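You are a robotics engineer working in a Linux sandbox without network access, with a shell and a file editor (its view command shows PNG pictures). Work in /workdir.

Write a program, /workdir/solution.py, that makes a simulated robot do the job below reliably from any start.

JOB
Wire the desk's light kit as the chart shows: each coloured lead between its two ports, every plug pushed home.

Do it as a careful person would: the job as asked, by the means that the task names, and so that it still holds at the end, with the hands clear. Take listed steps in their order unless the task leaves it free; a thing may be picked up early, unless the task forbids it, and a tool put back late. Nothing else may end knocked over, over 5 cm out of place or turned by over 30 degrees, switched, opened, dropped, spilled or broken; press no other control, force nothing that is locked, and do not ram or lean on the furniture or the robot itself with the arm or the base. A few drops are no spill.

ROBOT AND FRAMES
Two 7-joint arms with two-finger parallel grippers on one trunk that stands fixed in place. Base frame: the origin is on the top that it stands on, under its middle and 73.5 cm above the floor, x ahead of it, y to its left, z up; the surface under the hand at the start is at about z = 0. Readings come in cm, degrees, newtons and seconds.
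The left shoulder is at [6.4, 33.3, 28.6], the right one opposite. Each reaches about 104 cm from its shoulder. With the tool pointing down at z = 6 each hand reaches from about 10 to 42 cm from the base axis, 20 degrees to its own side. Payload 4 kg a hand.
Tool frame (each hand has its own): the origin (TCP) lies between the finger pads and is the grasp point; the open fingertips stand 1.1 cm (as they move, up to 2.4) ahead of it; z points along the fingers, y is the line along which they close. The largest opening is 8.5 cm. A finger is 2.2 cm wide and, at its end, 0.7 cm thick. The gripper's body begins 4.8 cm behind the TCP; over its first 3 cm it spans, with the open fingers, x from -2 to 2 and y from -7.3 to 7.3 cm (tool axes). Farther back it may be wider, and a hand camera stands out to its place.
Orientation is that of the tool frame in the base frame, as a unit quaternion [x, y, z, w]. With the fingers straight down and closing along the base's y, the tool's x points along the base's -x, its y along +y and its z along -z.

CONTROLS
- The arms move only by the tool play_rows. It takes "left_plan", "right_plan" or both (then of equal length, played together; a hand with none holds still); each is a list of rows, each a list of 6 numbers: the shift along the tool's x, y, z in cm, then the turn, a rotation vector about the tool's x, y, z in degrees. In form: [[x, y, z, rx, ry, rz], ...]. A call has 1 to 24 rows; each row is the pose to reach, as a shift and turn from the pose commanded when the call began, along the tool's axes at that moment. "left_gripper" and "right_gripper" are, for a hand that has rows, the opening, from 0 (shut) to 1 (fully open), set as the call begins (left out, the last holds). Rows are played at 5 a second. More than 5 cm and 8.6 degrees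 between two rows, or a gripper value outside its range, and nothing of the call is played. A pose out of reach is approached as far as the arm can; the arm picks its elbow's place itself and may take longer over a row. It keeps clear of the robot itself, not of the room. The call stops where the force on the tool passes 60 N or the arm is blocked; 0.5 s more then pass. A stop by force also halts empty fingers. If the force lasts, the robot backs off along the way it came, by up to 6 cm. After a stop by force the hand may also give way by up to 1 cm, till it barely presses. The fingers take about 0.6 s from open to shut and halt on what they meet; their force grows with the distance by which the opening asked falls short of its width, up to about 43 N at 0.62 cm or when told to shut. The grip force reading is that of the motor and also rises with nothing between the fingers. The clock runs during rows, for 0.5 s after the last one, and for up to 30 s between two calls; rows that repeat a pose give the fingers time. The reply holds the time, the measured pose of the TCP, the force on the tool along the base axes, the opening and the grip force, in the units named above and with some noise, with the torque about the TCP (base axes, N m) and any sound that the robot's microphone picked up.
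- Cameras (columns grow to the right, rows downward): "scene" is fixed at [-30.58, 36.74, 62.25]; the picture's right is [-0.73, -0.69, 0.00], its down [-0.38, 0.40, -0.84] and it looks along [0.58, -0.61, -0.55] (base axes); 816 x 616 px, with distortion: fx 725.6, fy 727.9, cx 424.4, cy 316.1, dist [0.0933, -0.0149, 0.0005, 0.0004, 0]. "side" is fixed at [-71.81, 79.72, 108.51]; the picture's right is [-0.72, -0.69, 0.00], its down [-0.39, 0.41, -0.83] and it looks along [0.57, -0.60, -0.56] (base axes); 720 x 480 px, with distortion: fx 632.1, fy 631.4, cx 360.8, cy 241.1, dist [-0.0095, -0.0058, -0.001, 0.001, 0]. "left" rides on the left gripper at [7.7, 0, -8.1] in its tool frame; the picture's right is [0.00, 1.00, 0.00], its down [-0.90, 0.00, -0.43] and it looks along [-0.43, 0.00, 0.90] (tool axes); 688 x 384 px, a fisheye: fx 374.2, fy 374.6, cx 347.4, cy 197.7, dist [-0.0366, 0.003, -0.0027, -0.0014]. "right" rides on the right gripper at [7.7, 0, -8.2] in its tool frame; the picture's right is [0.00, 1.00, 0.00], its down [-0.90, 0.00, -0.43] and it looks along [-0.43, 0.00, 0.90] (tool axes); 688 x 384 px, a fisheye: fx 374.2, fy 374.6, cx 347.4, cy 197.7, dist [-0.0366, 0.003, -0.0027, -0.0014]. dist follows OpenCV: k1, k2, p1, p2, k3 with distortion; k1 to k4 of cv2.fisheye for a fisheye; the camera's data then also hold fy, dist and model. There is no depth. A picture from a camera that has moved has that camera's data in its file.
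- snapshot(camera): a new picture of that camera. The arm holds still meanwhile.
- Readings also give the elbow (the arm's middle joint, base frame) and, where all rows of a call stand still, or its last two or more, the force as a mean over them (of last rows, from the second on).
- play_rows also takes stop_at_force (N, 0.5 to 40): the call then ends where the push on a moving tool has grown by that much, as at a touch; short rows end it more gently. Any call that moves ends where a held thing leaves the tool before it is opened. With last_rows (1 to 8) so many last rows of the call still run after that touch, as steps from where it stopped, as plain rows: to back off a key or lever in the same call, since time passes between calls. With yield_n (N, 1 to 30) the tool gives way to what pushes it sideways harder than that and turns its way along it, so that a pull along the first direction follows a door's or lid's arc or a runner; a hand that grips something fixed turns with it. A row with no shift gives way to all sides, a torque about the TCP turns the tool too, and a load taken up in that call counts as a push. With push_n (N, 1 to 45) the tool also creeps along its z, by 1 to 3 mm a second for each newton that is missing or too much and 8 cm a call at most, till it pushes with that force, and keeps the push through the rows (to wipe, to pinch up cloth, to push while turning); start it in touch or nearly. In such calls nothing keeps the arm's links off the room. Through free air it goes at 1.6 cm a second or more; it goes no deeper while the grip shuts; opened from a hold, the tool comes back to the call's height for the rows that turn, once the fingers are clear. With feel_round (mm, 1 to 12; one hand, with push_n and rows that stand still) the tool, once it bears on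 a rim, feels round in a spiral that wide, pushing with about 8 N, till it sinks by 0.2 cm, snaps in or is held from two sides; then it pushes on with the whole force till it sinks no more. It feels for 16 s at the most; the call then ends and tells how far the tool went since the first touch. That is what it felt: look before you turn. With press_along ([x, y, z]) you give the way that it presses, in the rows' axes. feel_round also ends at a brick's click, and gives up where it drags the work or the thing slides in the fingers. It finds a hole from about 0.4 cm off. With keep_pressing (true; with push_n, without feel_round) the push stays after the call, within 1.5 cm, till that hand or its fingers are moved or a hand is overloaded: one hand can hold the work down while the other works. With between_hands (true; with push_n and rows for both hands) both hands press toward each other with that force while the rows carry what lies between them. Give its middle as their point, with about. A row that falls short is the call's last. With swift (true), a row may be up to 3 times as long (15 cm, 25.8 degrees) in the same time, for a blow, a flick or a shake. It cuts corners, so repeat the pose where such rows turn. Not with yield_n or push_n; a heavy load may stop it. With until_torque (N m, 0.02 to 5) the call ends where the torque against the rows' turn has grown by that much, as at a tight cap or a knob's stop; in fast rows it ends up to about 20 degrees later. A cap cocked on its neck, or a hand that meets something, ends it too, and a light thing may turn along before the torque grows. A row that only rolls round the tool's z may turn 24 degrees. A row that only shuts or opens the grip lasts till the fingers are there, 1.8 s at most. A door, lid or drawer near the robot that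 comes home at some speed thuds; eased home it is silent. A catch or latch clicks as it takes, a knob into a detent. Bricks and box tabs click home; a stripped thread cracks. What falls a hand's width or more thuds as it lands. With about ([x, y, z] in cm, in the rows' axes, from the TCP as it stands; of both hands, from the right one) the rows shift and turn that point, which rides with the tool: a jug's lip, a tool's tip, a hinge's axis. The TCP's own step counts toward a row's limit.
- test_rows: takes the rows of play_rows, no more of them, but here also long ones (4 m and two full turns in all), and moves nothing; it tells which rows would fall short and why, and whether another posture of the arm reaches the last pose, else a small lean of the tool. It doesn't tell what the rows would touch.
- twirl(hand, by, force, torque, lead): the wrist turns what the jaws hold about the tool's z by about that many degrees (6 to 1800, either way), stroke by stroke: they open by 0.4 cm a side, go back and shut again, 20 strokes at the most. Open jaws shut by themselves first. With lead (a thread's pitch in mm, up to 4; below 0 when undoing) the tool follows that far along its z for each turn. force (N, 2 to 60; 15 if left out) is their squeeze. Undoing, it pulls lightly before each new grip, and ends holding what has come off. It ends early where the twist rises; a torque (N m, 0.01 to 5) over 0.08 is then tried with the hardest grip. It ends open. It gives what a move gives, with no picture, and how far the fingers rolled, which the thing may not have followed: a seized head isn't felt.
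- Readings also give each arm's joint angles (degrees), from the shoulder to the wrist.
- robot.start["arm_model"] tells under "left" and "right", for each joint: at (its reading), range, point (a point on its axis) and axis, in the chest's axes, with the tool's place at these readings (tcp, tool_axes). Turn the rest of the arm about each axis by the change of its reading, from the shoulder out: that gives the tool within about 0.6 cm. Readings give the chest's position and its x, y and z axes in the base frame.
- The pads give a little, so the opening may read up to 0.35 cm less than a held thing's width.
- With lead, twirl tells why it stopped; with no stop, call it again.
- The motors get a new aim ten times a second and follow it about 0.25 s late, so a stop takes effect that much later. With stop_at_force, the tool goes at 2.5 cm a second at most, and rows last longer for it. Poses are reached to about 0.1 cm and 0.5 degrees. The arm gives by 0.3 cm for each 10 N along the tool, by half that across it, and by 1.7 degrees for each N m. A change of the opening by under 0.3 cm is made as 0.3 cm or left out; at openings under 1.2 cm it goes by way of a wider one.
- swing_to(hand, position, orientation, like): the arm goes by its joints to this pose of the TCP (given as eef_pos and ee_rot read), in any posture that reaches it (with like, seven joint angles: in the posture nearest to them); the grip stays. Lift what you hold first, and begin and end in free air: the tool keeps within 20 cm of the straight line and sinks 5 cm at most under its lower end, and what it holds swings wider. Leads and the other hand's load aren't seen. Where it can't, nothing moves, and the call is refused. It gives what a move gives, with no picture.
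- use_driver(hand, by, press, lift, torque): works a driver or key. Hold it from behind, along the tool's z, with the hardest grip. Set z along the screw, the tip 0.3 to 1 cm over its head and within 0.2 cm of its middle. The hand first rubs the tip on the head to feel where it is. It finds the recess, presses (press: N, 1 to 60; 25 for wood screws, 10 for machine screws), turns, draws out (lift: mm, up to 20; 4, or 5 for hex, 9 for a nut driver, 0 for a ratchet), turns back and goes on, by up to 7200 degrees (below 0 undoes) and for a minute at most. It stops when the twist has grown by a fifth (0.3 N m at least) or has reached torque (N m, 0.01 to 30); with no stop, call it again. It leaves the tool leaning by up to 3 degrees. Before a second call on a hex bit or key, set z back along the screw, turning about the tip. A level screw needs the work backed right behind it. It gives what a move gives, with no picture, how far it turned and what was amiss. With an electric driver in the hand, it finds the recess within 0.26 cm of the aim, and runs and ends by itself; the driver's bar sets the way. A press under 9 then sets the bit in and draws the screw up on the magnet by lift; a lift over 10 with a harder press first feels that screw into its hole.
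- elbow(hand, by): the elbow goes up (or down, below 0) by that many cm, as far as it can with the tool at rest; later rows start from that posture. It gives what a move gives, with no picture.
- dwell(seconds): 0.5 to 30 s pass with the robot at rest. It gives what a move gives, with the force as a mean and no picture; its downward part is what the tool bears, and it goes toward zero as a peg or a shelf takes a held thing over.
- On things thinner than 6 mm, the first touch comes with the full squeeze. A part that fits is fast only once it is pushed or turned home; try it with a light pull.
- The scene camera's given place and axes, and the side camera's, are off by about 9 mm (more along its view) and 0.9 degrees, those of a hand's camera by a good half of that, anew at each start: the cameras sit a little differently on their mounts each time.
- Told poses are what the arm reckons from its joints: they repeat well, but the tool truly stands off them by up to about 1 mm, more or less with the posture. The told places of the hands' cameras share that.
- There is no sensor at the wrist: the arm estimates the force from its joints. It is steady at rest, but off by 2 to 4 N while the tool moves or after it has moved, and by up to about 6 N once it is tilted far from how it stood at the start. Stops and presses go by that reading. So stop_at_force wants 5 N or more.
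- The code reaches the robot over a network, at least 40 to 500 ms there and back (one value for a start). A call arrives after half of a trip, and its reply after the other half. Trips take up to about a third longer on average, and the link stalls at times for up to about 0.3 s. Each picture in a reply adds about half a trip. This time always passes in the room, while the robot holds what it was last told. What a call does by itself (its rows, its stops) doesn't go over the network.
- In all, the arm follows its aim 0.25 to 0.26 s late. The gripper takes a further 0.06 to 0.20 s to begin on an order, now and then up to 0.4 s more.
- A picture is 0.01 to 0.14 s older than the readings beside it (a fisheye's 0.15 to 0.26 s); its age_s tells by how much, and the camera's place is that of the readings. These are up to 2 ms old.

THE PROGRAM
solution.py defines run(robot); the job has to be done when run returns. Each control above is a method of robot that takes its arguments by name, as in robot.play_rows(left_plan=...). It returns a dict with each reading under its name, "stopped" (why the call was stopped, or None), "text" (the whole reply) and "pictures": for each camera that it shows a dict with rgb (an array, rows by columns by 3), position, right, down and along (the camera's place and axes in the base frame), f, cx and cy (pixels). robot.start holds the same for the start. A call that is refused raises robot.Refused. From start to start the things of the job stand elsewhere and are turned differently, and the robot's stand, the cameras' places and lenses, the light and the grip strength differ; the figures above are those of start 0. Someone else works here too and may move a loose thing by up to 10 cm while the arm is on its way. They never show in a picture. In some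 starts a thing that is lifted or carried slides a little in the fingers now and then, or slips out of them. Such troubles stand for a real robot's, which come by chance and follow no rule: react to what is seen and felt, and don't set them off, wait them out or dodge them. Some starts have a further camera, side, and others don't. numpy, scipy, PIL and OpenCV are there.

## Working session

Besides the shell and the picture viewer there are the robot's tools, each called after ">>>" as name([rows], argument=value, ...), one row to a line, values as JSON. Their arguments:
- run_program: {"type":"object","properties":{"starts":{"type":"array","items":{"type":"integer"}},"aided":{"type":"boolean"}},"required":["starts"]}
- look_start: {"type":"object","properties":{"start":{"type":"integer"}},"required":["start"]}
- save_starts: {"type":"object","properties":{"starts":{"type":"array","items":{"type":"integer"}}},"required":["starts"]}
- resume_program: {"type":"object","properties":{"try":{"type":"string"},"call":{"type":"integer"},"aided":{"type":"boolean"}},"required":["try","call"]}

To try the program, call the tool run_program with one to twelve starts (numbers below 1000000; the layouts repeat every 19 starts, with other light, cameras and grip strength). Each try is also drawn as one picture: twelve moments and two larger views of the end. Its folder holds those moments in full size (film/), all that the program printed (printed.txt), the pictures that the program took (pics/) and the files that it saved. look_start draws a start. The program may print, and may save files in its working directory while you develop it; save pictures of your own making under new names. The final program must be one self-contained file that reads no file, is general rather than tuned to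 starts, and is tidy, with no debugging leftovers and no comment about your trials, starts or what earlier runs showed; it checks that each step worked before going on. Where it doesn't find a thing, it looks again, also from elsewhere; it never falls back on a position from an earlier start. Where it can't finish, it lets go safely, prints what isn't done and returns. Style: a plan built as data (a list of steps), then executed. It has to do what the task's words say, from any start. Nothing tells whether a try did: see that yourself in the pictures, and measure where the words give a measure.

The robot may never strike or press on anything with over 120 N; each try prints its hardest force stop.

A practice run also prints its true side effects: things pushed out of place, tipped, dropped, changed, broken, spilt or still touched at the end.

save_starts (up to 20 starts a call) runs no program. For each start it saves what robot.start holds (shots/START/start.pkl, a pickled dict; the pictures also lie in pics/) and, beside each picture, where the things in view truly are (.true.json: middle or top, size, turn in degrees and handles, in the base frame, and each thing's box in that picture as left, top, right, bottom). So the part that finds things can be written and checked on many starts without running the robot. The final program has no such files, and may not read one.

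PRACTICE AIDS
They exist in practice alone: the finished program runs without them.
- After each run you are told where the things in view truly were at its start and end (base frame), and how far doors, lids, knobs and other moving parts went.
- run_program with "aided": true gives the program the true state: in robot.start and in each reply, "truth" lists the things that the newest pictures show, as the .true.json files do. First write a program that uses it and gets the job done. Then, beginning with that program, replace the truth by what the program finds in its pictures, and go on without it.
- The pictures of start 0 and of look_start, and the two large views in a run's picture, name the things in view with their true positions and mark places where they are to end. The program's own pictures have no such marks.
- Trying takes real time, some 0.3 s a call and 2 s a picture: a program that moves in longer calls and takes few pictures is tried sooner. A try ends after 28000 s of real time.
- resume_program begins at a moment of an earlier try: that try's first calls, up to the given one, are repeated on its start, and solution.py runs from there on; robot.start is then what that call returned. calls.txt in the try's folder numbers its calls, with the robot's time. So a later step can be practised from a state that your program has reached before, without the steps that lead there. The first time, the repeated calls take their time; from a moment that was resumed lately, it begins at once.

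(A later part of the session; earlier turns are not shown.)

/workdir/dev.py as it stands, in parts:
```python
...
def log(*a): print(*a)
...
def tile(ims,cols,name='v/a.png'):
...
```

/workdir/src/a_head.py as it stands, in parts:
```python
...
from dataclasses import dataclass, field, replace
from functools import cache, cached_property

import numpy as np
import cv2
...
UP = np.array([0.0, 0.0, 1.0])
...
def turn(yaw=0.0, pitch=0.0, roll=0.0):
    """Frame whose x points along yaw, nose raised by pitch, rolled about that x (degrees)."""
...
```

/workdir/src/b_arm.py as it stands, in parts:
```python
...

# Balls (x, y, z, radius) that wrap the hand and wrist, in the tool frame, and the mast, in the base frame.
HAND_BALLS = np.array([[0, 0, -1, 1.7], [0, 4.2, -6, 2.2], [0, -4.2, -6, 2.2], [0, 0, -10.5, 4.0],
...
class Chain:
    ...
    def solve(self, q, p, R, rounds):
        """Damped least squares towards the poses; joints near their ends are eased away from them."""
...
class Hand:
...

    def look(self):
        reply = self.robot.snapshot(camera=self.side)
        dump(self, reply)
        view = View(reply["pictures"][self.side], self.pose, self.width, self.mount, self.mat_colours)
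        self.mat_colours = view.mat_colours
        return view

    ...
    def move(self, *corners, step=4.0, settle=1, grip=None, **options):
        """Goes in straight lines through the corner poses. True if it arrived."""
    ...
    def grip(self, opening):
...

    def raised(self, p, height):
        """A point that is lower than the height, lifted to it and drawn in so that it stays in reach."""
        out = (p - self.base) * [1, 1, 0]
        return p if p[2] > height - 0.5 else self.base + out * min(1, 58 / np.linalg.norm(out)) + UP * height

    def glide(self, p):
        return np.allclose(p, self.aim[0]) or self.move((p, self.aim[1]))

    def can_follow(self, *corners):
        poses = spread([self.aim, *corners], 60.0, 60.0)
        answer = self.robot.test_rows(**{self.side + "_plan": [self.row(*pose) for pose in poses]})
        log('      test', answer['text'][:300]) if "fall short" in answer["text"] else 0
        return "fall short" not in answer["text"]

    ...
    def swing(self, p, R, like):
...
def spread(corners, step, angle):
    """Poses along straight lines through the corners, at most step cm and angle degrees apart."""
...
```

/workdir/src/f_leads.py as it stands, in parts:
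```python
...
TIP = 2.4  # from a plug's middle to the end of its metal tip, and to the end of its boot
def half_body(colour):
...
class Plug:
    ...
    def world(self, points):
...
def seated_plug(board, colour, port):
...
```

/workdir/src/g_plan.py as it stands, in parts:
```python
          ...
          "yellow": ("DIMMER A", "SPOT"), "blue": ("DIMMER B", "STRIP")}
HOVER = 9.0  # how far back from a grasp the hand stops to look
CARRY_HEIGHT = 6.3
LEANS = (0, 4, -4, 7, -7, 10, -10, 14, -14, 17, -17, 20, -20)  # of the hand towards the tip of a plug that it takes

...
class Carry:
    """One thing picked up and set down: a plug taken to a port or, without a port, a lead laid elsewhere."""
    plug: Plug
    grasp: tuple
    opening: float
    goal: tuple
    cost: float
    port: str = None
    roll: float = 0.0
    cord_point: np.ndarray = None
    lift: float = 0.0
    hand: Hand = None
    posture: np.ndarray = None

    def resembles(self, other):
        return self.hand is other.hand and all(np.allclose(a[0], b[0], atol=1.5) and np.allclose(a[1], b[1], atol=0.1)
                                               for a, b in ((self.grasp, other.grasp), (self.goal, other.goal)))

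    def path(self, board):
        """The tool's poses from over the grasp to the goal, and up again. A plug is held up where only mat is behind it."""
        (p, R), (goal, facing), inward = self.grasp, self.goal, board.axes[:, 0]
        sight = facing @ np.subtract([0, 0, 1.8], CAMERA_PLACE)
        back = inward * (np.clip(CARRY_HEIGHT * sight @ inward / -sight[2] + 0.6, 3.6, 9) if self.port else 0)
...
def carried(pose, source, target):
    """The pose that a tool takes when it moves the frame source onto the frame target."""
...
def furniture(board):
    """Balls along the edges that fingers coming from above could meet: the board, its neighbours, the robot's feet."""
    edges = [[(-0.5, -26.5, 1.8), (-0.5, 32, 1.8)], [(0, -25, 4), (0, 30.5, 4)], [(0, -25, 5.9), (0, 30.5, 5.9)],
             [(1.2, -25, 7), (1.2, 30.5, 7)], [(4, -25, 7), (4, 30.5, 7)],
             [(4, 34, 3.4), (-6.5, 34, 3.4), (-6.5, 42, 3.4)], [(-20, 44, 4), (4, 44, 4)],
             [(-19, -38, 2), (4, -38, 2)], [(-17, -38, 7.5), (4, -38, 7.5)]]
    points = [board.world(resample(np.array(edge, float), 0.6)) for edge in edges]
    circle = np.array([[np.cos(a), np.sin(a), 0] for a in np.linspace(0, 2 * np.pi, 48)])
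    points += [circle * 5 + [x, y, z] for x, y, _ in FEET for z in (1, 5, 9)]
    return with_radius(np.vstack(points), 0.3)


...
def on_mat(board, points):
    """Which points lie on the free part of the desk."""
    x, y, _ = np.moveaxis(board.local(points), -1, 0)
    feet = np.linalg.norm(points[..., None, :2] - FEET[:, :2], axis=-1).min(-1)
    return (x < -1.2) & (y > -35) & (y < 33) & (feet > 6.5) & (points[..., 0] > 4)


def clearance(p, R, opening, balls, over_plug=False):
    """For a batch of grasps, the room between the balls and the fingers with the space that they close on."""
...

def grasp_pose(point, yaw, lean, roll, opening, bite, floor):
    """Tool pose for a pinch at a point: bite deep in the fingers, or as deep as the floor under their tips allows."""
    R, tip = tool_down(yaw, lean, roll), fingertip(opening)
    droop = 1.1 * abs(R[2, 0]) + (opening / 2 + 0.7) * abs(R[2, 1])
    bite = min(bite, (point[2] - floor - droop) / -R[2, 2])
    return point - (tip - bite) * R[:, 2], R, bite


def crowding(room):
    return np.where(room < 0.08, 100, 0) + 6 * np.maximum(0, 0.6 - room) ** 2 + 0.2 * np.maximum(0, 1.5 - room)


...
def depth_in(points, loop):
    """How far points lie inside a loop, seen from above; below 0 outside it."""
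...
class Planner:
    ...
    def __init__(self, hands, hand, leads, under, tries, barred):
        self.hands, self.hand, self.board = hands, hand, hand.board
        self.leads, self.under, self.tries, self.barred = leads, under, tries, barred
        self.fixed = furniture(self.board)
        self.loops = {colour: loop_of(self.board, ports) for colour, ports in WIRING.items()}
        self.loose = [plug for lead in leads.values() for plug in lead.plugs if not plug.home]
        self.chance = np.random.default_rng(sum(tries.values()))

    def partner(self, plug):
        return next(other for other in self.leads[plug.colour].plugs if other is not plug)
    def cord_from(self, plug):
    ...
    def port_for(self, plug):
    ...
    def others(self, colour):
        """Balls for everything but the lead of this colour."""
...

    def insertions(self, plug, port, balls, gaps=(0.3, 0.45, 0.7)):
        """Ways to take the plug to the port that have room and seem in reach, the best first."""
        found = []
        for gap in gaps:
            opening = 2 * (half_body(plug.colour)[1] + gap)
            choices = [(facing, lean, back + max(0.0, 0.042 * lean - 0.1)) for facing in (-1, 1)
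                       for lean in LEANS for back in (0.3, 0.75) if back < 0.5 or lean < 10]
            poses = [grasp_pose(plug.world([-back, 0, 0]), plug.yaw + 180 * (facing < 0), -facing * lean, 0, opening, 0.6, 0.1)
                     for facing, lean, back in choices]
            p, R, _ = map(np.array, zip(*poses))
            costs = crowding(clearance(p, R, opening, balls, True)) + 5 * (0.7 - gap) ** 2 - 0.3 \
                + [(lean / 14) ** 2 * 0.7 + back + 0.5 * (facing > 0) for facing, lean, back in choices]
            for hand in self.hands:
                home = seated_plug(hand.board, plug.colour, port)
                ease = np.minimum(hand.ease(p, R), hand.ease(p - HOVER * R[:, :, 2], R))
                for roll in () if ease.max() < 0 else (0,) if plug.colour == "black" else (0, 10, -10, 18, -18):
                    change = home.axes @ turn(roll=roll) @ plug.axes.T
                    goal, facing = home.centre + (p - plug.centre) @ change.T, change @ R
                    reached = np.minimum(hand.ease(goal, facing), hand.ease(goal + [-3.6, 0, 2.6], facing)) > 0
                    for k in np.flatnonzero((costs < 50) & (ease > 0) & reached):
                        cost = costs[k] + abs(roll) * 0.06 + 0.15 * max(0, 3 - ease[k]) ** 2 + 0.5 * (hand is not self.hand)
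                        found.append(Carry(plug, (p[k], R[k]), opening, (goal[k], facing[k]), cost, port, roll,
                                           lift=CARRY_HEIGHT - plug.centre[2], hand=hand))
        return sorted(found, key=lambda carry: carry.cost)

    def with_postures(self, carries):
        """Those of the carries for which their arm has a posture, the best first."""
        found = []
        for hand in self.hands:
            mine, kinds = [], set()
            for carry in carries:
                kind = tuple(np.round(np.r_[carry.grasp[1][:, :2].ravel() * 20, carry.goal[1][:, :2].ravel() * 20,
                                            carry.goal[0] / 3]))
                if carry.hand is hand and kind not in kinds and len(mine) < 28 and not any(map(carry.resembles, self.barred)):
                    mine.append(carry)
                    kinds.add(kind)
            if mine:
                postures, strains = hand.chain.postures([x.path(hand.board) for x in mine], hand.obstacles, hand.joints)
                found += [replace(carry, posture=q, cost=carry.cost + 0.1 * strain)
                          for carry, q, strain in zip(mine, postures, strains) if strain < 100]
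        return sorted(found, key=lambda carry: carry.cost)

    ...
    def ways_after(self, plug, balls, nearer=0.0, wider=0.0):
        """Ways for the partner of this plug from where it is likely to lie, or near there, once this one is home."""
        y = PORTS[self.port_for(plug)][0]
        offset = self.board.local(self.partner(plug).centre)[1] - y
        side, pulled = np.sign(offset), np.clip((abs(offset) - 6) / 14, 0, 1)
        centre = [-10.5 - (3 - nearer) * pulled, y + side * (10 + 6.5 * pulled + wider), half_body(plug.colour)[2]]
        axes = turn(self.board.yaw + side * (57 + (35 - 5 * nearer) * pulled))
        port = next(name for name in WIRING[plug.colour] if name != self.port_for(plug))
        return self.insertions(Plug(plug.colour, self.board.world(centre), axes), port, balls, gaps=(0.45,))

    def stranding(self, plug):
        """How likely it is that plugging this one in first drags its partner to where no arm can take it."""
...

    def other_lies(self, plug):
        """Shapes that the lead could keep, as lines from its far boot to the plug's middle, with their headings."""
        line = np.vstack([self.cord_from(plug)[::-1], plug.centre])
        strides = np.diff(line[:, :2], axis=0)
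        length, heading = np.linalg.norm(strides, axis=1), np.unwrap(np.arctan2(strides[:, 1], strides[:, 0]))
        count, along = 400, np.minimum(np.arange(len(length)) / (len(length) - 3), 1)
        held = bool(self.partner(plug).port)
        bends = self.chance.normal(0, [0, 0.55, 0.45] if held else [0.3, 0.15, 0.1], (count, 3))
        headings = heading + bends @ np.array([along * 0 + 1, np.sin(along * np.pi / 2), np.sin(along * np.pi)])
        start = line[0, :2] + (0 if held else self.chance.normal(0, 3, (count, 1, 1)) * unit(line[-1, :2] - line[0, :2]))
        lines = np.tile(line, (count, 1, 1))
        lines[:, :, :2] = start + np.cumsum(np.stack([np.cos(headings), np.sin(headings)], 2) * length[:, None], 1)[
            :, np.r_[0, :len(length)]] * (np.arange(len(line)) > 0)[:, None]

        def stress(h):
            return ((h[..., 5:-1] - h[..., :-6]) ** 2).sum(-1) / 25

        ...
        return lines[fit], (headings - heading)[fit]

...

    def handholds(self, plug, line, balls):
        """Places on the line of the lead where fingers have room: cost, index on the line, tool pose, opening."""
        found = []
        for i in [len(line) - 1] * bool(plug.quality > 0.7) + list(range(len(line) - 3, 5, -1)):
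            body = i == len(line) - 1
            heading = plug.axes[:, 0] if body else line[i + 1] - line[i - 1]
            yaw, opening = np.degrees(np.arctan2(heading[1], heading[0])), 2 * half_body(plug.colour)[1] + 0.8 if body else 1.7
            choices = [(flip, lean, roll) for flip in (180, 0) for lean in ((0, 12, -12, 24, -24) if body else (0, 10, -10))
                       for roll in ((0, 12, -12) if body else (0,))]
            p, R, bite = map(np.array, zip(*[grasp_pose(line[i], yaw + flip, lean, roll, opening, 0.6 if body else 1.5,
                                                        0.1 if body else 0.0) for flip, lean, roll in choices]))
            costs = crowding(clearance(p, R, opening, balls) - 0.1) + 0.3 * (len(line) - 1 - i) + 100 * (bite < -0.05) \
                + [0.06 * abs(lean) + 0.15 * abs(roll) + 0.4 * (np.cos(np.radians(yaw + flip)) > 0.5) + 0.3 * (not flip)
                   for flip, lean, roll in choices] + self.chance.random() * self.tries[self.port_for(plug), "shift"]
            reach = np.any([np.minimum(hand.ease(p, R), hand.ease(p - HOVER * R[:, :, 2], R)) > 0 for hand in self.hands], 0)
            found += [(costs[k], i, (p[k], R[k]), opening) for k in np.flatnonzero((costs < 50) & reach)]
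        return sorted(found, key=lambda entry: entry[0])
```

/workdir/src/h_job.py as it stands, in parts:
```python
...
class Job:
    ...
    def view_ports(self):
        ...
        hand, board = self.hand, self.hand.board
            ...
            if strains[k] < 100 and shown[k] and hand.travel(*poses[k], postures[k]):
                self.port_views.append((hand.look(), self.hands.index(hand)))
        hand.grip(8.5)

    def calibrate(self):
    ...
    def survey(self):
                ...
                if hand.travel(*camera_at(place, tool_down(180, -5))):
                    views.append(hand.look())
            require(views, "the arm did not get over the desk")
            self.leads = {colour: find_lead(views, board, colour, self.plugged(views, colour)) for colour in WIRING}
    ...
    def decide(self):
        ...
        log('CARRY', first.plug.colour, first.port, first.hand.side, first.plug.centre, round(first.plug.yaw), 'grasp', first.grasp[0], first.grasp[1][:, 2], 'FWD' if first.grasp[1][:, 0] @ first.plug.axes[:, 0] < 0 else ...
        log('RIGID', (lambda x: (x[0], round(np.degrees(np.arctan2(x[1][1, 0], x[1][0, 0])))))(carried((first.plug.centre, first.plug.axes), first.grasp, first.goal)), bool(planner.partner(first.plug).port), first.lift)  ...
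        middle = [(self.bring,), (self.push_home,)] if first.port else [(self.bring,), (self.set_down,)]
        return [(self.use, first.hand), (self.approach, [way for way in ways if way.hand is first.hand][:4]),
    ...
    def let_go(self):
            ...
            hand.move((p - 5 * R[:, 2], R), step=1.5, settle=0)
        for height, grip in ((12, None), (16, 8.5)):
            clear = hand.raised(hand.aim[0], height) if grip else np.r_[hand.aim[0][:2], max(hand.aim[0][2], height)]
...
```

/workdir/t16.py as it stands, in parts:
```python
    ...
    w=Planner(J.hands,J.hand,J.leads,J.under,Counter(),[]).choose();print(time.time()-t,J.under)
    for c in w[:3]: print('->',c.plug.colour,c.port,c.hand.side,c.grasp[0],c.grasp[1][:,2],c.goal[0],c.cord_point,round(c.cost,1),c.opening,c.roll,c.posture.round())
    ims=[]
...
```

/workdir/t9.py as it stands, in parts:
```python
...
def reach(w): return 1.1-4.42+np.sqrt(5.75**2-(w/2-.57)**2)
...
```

```bash
cd /workdir && cp -r src old/src_015 && python - <<'E'
def sub(f,a,b):
    s=open(f).read();assert s.count(a)==1,(f,a,s.count(a));open(f,'w').write(s.replace(a,b))
def between(f,a,b,new):
    s=open(f).read();i=s.index(a);j=s.index(b,i) if b else len(s);open(f,'w').write(s[:i]+new+s[j:])
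G='src/g_plan.py'
sub(G,'''    edges = [[(-0.5, -26.5, 1.8), (-0.5, 32, 1.8)], [(0, -25, 4), (0, 30.5, 4)], [(0, -25, 5.9), (0, 30.5, 5.9)],
''','''    edges = [[(6, -27.3, 1.4), (-0.3, -27.3, 1.4), (-0.4, -24, 1.6), (-0.5, 32, 1.8)],
             [(4, -25.4, 4), (0, -25.4, 4), (0, 30.5, 4)], [(4, -25.4, 5.9), (0, -25.4, 5.9), (0, 30.5, 5.9)],
''')
sub(G,'(y > -35)','(y > -31)')
sub(G,'''def crowding(room):''','''@cache
def plug_holds(colour, opening):
    """Tool poses that take a lying plug for plugging it in, in the plug's own frame, and how unhandy each is."""
    height = half_body(colour)[2]
    choices = [(facing, lean, back + max(0.0, 0.042 * lean - 0.1)) for facing in (-1, 1) for lean in LEANS
               for back in (0.3, 0.75) if back < 0.5 or lean < 10]
    p, R, _ = map(np.array, zip(*[grasp_pose(np.array([-back, 0, height]), 180 * (facing < 0), -facing * lean, 0, opening)
                                  for facing, lean, back in choices]))
    return p - UP * height, R, [(lean / 14) ** 2 * 0.7 + back - 0.3 + 0.5 * (facing > 0) for facing, lean, back in choices]


def dragged(line, anchored, index, shift, twist):
    """How a lead comes to lie for a batch of moves, each taking its line at an index, shifting and turning it there.

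    The lead is a springy chain whose ends, the plugs, have most of the friction; an anchored first plug stays put.
    Gives the points of the line and the headings between them.
    """
    count, strides = len(line), np.diff(line[:, :2], axis=0)
    start = np.r_[line[0, :2], np.unwrap(np.arctan2(strides[:, 1], strides[:, 0]))]
    bends, follows = np.diff(np.eye(count + 1)[2:], axis=0), np.tri(count, count - 1, -1)
    spring = 1000 * bends.T @ bends
    friction = np.r_[20, np.ones(count - 2), 20] * np.where(line[:, 2] > 0.9, 0.1, 1)
    friction[:2] += 1e4 * anchored
    held = abs(np.arange(count) - np.clip(index, 0.5, count - 1.5)[:, None]) < 1.1
    flat = line[:, 0] + 1j * line[:, 1]
    state, points = np.tile(start, (len(index), 1)), np.tile(flat, (len(index), 1))
    for part in [*np.linspace(0, 1, 9)[1:], 0]:
        pinned = held & (part > 0)
        goal = (flat - flat[index, None]) * np.exp(1j * np.radians(twist * part))[:, None]
        goal = np.where(pinned, goal + (flat[index] + part * shift)[:, None], points)
        for _ in range(3):
            links = np.linalg.norm(strides, axis=1) * np.exp(1j * state[:, 2:])
            slopes = np.concatenate([np.broadcast_to([1, 1j], (*points.shape, 2)), 1j * links[:, None] * follows], 2)
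            weighted = slopes.conj().transpose(0, 2, 1) * np.where(pinned, 1e4, friction / (abs(goal - points) + 0.3))[:, None]
            pull = (weighted @ (goal - points)[..., None]).real - spring @ (state - 0.8 * start)[..., None]
            state = state + np.linalg.solve((weighted @ slopes).real + spring, pull)[..., 0]
            points = state[:, :2] @ [[1], [1j]] + np.linalg.norm(strides, axis=1) * np.exp(1j * state[:, 2:]) @ follows.T
    return np.stack([points.real, points.imag, points.real * 0 + line[:, 2]], 2), state[:, 2:]


def crowding(room):''')
sub(G,'def grasp_pose(point, yaw, lean, roll, opening, bite, floor):','def grasp_pose(point, yaw, lean, roll, opening, bite=0.6, floor=0.1):')
sub(G,'''        self.chance = np.random.default_rng(sum(tries.values()))
''','''        self.chance = np.random.default_rng(sum(tries.values()))
        self.arrivals = cache(self.arrivals)
''')
between(G,'    def insertions(self','    def with_postures','''    def arrivals(self, colour, port, opening):
        """The holds with which an arm reaches the port: the hold's number, the arm, its roll and pose there, the cost."""
        p, R, costs = plug_holds(colour, opening)
        found = []
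        for hand in self.hands:
            home = seated_plug(hand.board, colour, port)
            for roll in (0,) if colour == "black" else (0, 10, -10, 18, -18):
                axes = home.axes @ turn(roll=roll)
                goal, facing = home.centre + p @ axes.T, axes @ R
                reached = np.minimum(hand.ease(goal, facing), hand.ease(goal + [-3.6, 0, 2.6], facing)) > 0
                found += [(k, hand, roll, (goal[k], facing[k]), costs[k] + 0.06 * abs(roll) + 0.5 * (hand is not self.hand))
                          for k in np.flatnonzero(reached)]
        return found

    def insertions(self, plug, port, balls, plays=(0.3, 0.45, 0.7), margin=0.0):
        """Ways to take the plug to the port that have room and seem in reach, the best first."""
        found = []
        for play in plays:
            opening = 2 * (half_body(plug.colour)[1] + play)
            p, R, _ = plug_holds(plug.colour, opening)
            p, R = plug.world(p), plug.axes @ R
            room = crowding(clearance(p, R, opening, balls, True) - margin) + 5 * (0.7 - play) ** 2
            eases = {hand: hand.ease_from_above(p, R) - margin for hand in self.hands}
            found += [Carry(plug, (p[k], R[k]), opening, goal, cost + room[k] + 0.15 * max(0, 3 - eases[hand][k]) ** 2,
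                            hand, CARRY_HEIGHT - plug.centre[2], port, roll)
                      for k, hand, roll, goal, cost in self.arrivals(plug.colour, port, opening)
                      if room[k] < 50 and eases[hand][k] > 0]
        return sorted(found, key=lambda carry: carry.cost)

''')
sub(G,'''    cost: float
    port: str = None
    roll: float = 0.0
    cord_point: np.ndarray = None
    lift: float = 0.0
    hand: Hand = None
''','''    cost: float
    hand: Hand
    lift: float
    port: str = None
    roll: float = 0.0
    cord_point: np.ndarray = None
''')
sub(G,'port, balls, gaps=(0.45,))\n\n    def stranding','port, balls, (0.45,))\n\n    def stranding')
sub(G,'''HOVER = 9.0  # how far back from a grasp the hand stops to look
''','')
between(G,'    def other_lies(self',None,'''    def handholds(self, plug, line, balls):
        """Places on the line of the lead where fingers have room and reach: cost, index on the line, pose, opening, arm."""
        found, bodies = [], {0: self.partner(plug), len(line) - 1: plug}
        for i in [i for i, body in bodies.items() if body.quality > 0.7 and not body.home] + list(range(2, len(line) - 2)):
            heading = bodies[i].axes[:, 0] if i in bodies else line[i + 1] - line[i - 1]
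            yaw = np.degrees(np.arctan2(heading[1], heading[0]))
            choices = list(product((180, 0), (0, 10, -10, 20, -20), (0, 12, -12) if i in bodies else (0,)))
            opening, *depth = (2 * half_body(plug.colour)[1] + 0.8,) if i in bodies else (1.7, 1.5, 0.0)
            p, R, _ = map(np.array, zip(*[grasp_pose(line[i], yaw + flip, lean, roll, opening, *depth)
                                          for flip, lean, roll in choices]))
            costs = crowding(clearance(p, R, opening, balls) - 0.1) + 0.8 * (i not in bodies) + 0.08 * (len(line) - i) \\
                + 3 * (line[i, 2] > 1) + [(lean / 14) ** 2 + 0.15 * abs(roll) + 100 * (abs(lean) + abs(roll) > 30)
                                          + 0.4 * (np.cos(np.radians(yaw + flip)) > 0.5) for flip, lean, roll in choices]
            for hand in self.hands:
                ease = hand.ease_from_above(p, R)
                found += [(costs[k] + 0.15 * max(0, 3 - ease[k]) ** 2 + 0.5 * (hand is not self.hand), i, (p[k], R[k]), opening, hand)
                          for k in np.flatnonzero((costs < 50) & (ease > 0))]
        return found

    def tugs(self, plug, line, balls):
        """Moves of the lead picked by chance, that an arm can make: the carry, its index on the line, its shift and twist."""
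        holds, found = self.handholds(plug, line, balls), []
        leads = balls[len(self.fixed):]
        overhead = np.linalg.norm(line[:, None, :2] - leads[leads[:, 2] > 2, :2], axis=2).min(initial=9) < 1.5
        odds = np.exp(-np.array([hold[0] for hold in holds]) / 2)
        for k in self.chance.choice(len(holds), 2500, p=odds / odds.sum()) if holds else ():
            cost, i, grasp, opening, hand = holds[k]
            shift, twist = self.chance.uniform(2, 14) * np.exp(2j * np.pi * self.chance.random()), self.chance.normal(0, 22)
            place = line[i] + [shift.real, shift.imag, 0.15]
            taut = self.partner(plug).home and np.linalg.norm(place - line[1]) > 0.92 * (i - 1)
            if len(found) < 500 and not taut and on_mat(self.board, place):
                goal = carried(grasp, (line[i], np.eye(3)), (place, turn(twist)))
                if hand.ease_from_above(goal[0][None], goal[1][None]) > 0.5:
                    body = {0: self.partner(plug), len(line) - 1: plug}.get(i)
                    carry = Carry(body or plug, grasp, opening, goal, cost + 0.12 * abs(shift) + 0.01 * abs(twist), hand,
                                  0.8 if overhead else 2.5, cord_point=None if body else line[i])
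                    found.append((carry, i, shift, twist))
        return found

    def prospect(self, plug, port, balls):
        """How badly a plug would lie for plugging in, allowing for its coming to lie a little off."""
        ways = self.insertions(plug, port, balls, (0.45,))
        if ways:
            safe = self.insertions(plug, port, balls, (0.45,), margin=1.0)
            return 0.4 * min(ways[0].cost, 7) + (0.3 * min(safe[0].cost, 7) if safe else 3)
        p, R = (np.array([x]) for x in grasp_pose(plug.centre, plug.yaw + 180, 0, 0, 2.8)[:2])
        return 9 + 2 * max(0, 1.5 - clearance(p, R, 2.8, balls, True)[0]) \\
            + 0.4 * max(0, 3 - max(hand.ease(p, R)[0] for hand in self.hands))

    def shifts(self, plug, avoid=None):
        """Ways to lay the plug where it can be picked up, by pulling at its lead, the best first."""
        colour, port, balls, partner = plug.colour, self.port_for(plug), self.others(plug.colour), self.partner(plug)
        line = np.vstack([partner.centre, partner.world([-TIP, 0, 0]), self.cord_from(plug)[-2::-1], plug.centre])
        tugs = self.tugs(plug, line, balls)
        if not tugs:
            return []
        carries, *moves = zip(*tugs)
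        lines, headings = dragged(line, partner.home, *map(np.array, moves))
        crossings = np.linalg.norm(lines[:, :, None, :2] - balls[len(self.fixed)::2, :2], axis=3).min(2, initial=9) < 0.9
        costs = 0.25 * np.minimum(crossings.sum(1), 8) + 3 * np.maximum(0, 2.5 - np.linalg.norm(lines[:, -1] - plug.centre, axis=1))
        costs += 30 * np.maximum(0, ((headings[:, 5:] - headings[:, :-5]) ** 2).sum(1) / 25 - 0.45)
        costs += 6 * (~on_mat(self.board, lines) & on_mat(self.board, line)).sum(1)
        for other in {x.colour for x in self.loose} - {colour}:
            for ends in (lines[:, -1], lines[:, 0])[:1 if partner.home else 2]:
                risk = np.clip(1 + (depth_in(ends, self.loops[other]) + 2.5) / 2, 0, 1)
                costs += risk * (5 if self.loops[other] is avoid else 0.4)
        prospects, found = {}, []
        for k in np.argsort(costs + [carry.cost for carry in carries])[:300]:
            laid = replace(plug, centre=lines[k, -1] * [1, 1, 0] + UP * half_body(colour)[2], axes=turn(np.degrees(headings[k, -1])))
            spot = (*np.round(laid.centre[:2]), round(laid.yaw / 15))
            if spot not in prospects:
                prospects[spot] = self.prospect(laid, port, balls)
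            found.append(replace(carries[k], cost=carries[k].cost + costs[k] + prospects[spot], outcome=(laid.centre, round(laid.yaw), prospects[spot], costs[k])))
        found = [replace(carry, cost=carry.cost + self.brushing(carry, balls)) for carry in sorted(found, key=lambda x: x.cost)[:80]]
        return self.with_postures(sorted((carry for carry in found if carry.cost < 100), key=lambda x: x.cost))

    def brushing(self, carry, balls):
        """How much the fingers would run into on the way of a shift."""
        p, R = map(np.array, zip(*spread(carry.path(self.board)[3:-1], 1.5, 20)))
        room = clearance(p, R, carry.opening, balls)
        return 100 * (clearance(p, R, carry.opening, self.fixed).min() < 0.1) + 7 * max(0, 0.4 - room.min())
''')
sub(G,'''    posture: np.ndarray = None
''','''    posture: np.ndarray = None
    outcome: tuple = None
''')
sub('src/a_head.py','from functools import cache, cached_property\n','from functools import cache, cached_property\nfrom itertools import product\n')
A='src/b_arm.py'
sub(A,'''    def look(self):''','''    def ease_from_above(self, p, R):
        """The same for grasps, with the poses from which the hand looks at them."""
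        return np.minimum(self.ease(p, R), self.ease(p - HOVER * R[:, :, 2], R))

    def look(self):''')
sub(A,'''# Balls (x, y, z, radius) that wrap''','''HOVER = 9.0  # how far back from a grasp the hand stops to look

# Balls (x, y, z, radius) that wrap''')
between(A,'    def raised(self','    def can_follow','''    def raised(self, p, height):
        """A point that is lower than the height, lifted to it and drawn in so that it stays in reach."""
        inward = (self.base + [24, 0, 0] - p) * max(0.0, 1 - 57 / np.linalg.norm((p - self.base)[:2]))
        return p if p[2] > height - 0.5 else np.r_[(p + inward)[:2], height]

    def glide(self, p):
        """Goes straight to a point without turning, if the arm can. True if it arrived."""
        pose = p, self.aim[1]
        return np.allclose(p, self.aim[0]) or (self.can_follow(pose) and self.move(pose))

''')
J='src/h_job.py'
between(J,'        for height, grip in ((12, None), (16, 8.5)):','\n\ndef run','''        hand.move((np.r_[hand.aim[0][:2], max(hand.aim[0][2], 12)], hand.aim[1]), settle=0)
        if not hand.glide(hand.raised(hand.aim[0], 16)):
            hand.swing(hand.raised(hand.aim[0], 22), hand.aim[1], hand.joints)
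''')
sub(J,'''                    views.append(hand.look())
''','''                    if hand.width < 8:
                        hand.grip(8.5)
                    views.append(hand.look())
''')
sub(J,'''self.hands.index(hand)))
        hand.grip(8.5)
''','''self.hands.index(hand)))
''')
between(J,"        log('RIGID'","        middle = [","        log('OUTCOME', first.outcome, round(np.degrees(Rot.from_matrix(first.goal[1] @ first.grasp[1].T).as_rotvec()[2])), bool(planner.partner(first.plug).port), first.lift) if not first.port else 0\n")
sub('t16.py',"c.roll,c.posture.round())","c.roll,c.posture.round(),c.outcome)")
E
for i in 36,37 42,43 50,51 53,54 73,74; do python t16.py 014_start129 $i; done
```

```text
  rank yellow DIMMER A [ 17.6  -19.11   0.7 ] 59 0.97 harm 11.5 way 2.3
  rank blue STRIP [ 25.71 -49.02   0.7 ] -71 0.99 harm 10.5 way None
  rank blue DIMMER B [ 24.79 -24.67   0.7 ] 75 0.98 harm 17.5 way None
2.2527828216552734 {'black': set(), 'red': set(), 'yellow': set(), 'blue': {'yellow'}}
-> blue None left [ 21.05 -36.3    2.58] [ 0.02 -0.17 -0.98] [ 20.04 -37.93   2.73] [ 21.1  -36.71   0.22] 24.2 1.7 0.0 [79. 55.  4. 55. -5. 60.  9.] (array([ 25.51, -26.97,   0.7 ]), 61, np.float64(12.6), np.float64(5.786226882356916))
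-> blue None left [ 21.7  -41.25   2.58] [ 0.08 -0.16 -0.98] [ 20.75 -37.1    2.73] [ 21.89 -41.62   0.22] 24.7 1.7 0.0 [ 76.  66. -13.  33.  16.  73. -21.] (array([ 26.06, -21.  ,   0.7 ]), 66, np.float64(12.6), np.float64(5.5))
-> blue None left [ 21.46 -40.27   2.58] [ 0.04 -0.17 -0.98] [ 19.99 -37.15   2.73] [ 21.57 -40.67   0.22] 24.7 1.7 0.0 [77. 62. -3. 40.  4. 68. -4.] (array([ 25.56, -22.28,   0.7 ]), 62, np.float64(12.6), np.float64(5.5))
  rank yellow DIMMER A [ 17.68 -18.99   0.7 ] 59 0.97 harm 11.5 way 1.7
  rank blue STRIP [ 25.36 -49.34   0.7 ] -53 0.99 harm 9.5 way None
  rank blue DIMMER B [ 20.03 -27.04   0.7 ] 71 0.98 harm 17.5 way 0.1
3.140241861343384 {'black': set(), 'red': set(), 'yellow': set(), 'blue': {'yellow'}}
-> blue None left [ 20.14 -26.71   2.66] [-0.06 -0.16 -0.98] [ 11.28 -19.79   2.81] None 5.6 2.2 0.0 [ 65.  45. -15.  78.   6.  49.  31.] (array([ 11.65, -20.03,   0.7 ]), 115, np.float64(0.38555448252853874), np.float64(1.5))
-> blue None left [ 20.14 -26.71   2.66] [-0.06 -0.16 -0.98] [ 11.93 -19.63   2.81] None 5.8 2.2 0.0 [ 65.  45. -15.  78.   6.  49.  31.] (array([ 11.97, -20.02,   0.7 ]), 98, np.float64(0.7903808005987873), np.float64(1.5))
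-> blue None left [ 20.03 -27.04   2.51] [ 0.  0. -1.] [ 12.29 -16.18   2.66] None 7.0 2.2 0.0 [  80.   51.    6.   62.   -5.   67. -145.] (array([ 12.25, -16.09,   0.7 ]), 79, np.float64(0.4541008094546187), np.float64(0.0))
  rank blue STRIP [ 21.21 -42.24   0.7 ] -60 0.99 harm 0.0 way 2.7
0.09655547142028809 {'black': set(), 'red': set(), 'yellow': set(), 'blue': {'yellow'}}
-> blue STRIP left [ 20.73 -41.39   2.59] [ 0.06 -0.11 -0.99] [ 25.14 -37.83   5.56] None 4.8 2.8 -10 [ 77.  72. -23.  19.  24.  84. -24.] None
  rank blue STRIP [ 16.46 -43.31   0.7 ] -87 0.98 harm 0.0 way 2.5
1.464690923690796 {'black': set(), 'red': set(), 'yellow': set(), 'blue': {'yellow'}}
-> blue None left [ 16.92 -42.87   2.98] [-0.19 -0.18 -0.96] [ 18.88 -41.33   3.13] None 10.5 2.2 0.0 [  82.   72.   44.   24.  -56.   86. -160.] (array([ 18.47, -42.  ,   0.7 ]), -70, np.float64(3.8074313927042747), np.float64(1.0685252985237694))
-> blue None left [ 16.92 -42.87   2.98] [-0.19 -0.18 -0.96] [ 19.22 -43.17   3.13] None 10.7 2.2 0.0 [ 75.  70.   2.  23. -15.  80.  13.] (array([ 18.89, -43.77,   0.7 ]), -73, np.float64(4.616374620564904), np.float64(0.8369883575193002))
-> blue None left [ 16.92 -42.87   2.98] [-0.19 -0.18 -0.96] [ 18.87 -43.89   3.13] None 10.9 2.2 0.0 [ 75.  70.   2.  23. -15.  80.  13.] (array([ 18.51, -44.38,   0.7 ]), -79, np.float64(4.616374620564904), np.float64(1.0445147826431929))
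  rank blue STRIP [ 14.43 -42.95   0.7 ] -94 0.98 harm 0.0 way None
1.3767049312591553 {'black': set(), 'red': set(), 'yellow': set(), 'blue': {'yellow'}}
-> blue None left [ 14.94 -42.57   2.98] [-0.22 -0.16 -0.96] [ 19.1  -41.85   3.13] None 11.4 2.2 0.0 [ 76.  72.   0.  19. -15.  84.  18.] (array([ 18.72, -42.5 ,   0.7 ]), -69, np.float64(4.218760768782512), np.float64(0.5))
-> blue None left [ 14.94 -42.57   2.98] [-0.22 -0.16 -0.96] [ 18.72 -41.38   3.13] None 11.6 2.2 0.0 [  81.   72.   40.   20.  -53.   88. -156.] (array([ 18.27, -42.05,   0.7 ]), -70, np.float64(4.021708355376288), np.float64(0.75))
-> blue None left [ 14.94 -42.57   2.98] [-0.22 -0.16 -0.96] [ 18.76 -40.93   3.13] None 11.8 2.2 0.0 [  81.   72.   40.   20.  -53.   88. -156.] (array([ 18.35, -41.67,   0.7 ]), -67, np.float64(4.089262634368389), np.float64(0.75))
```

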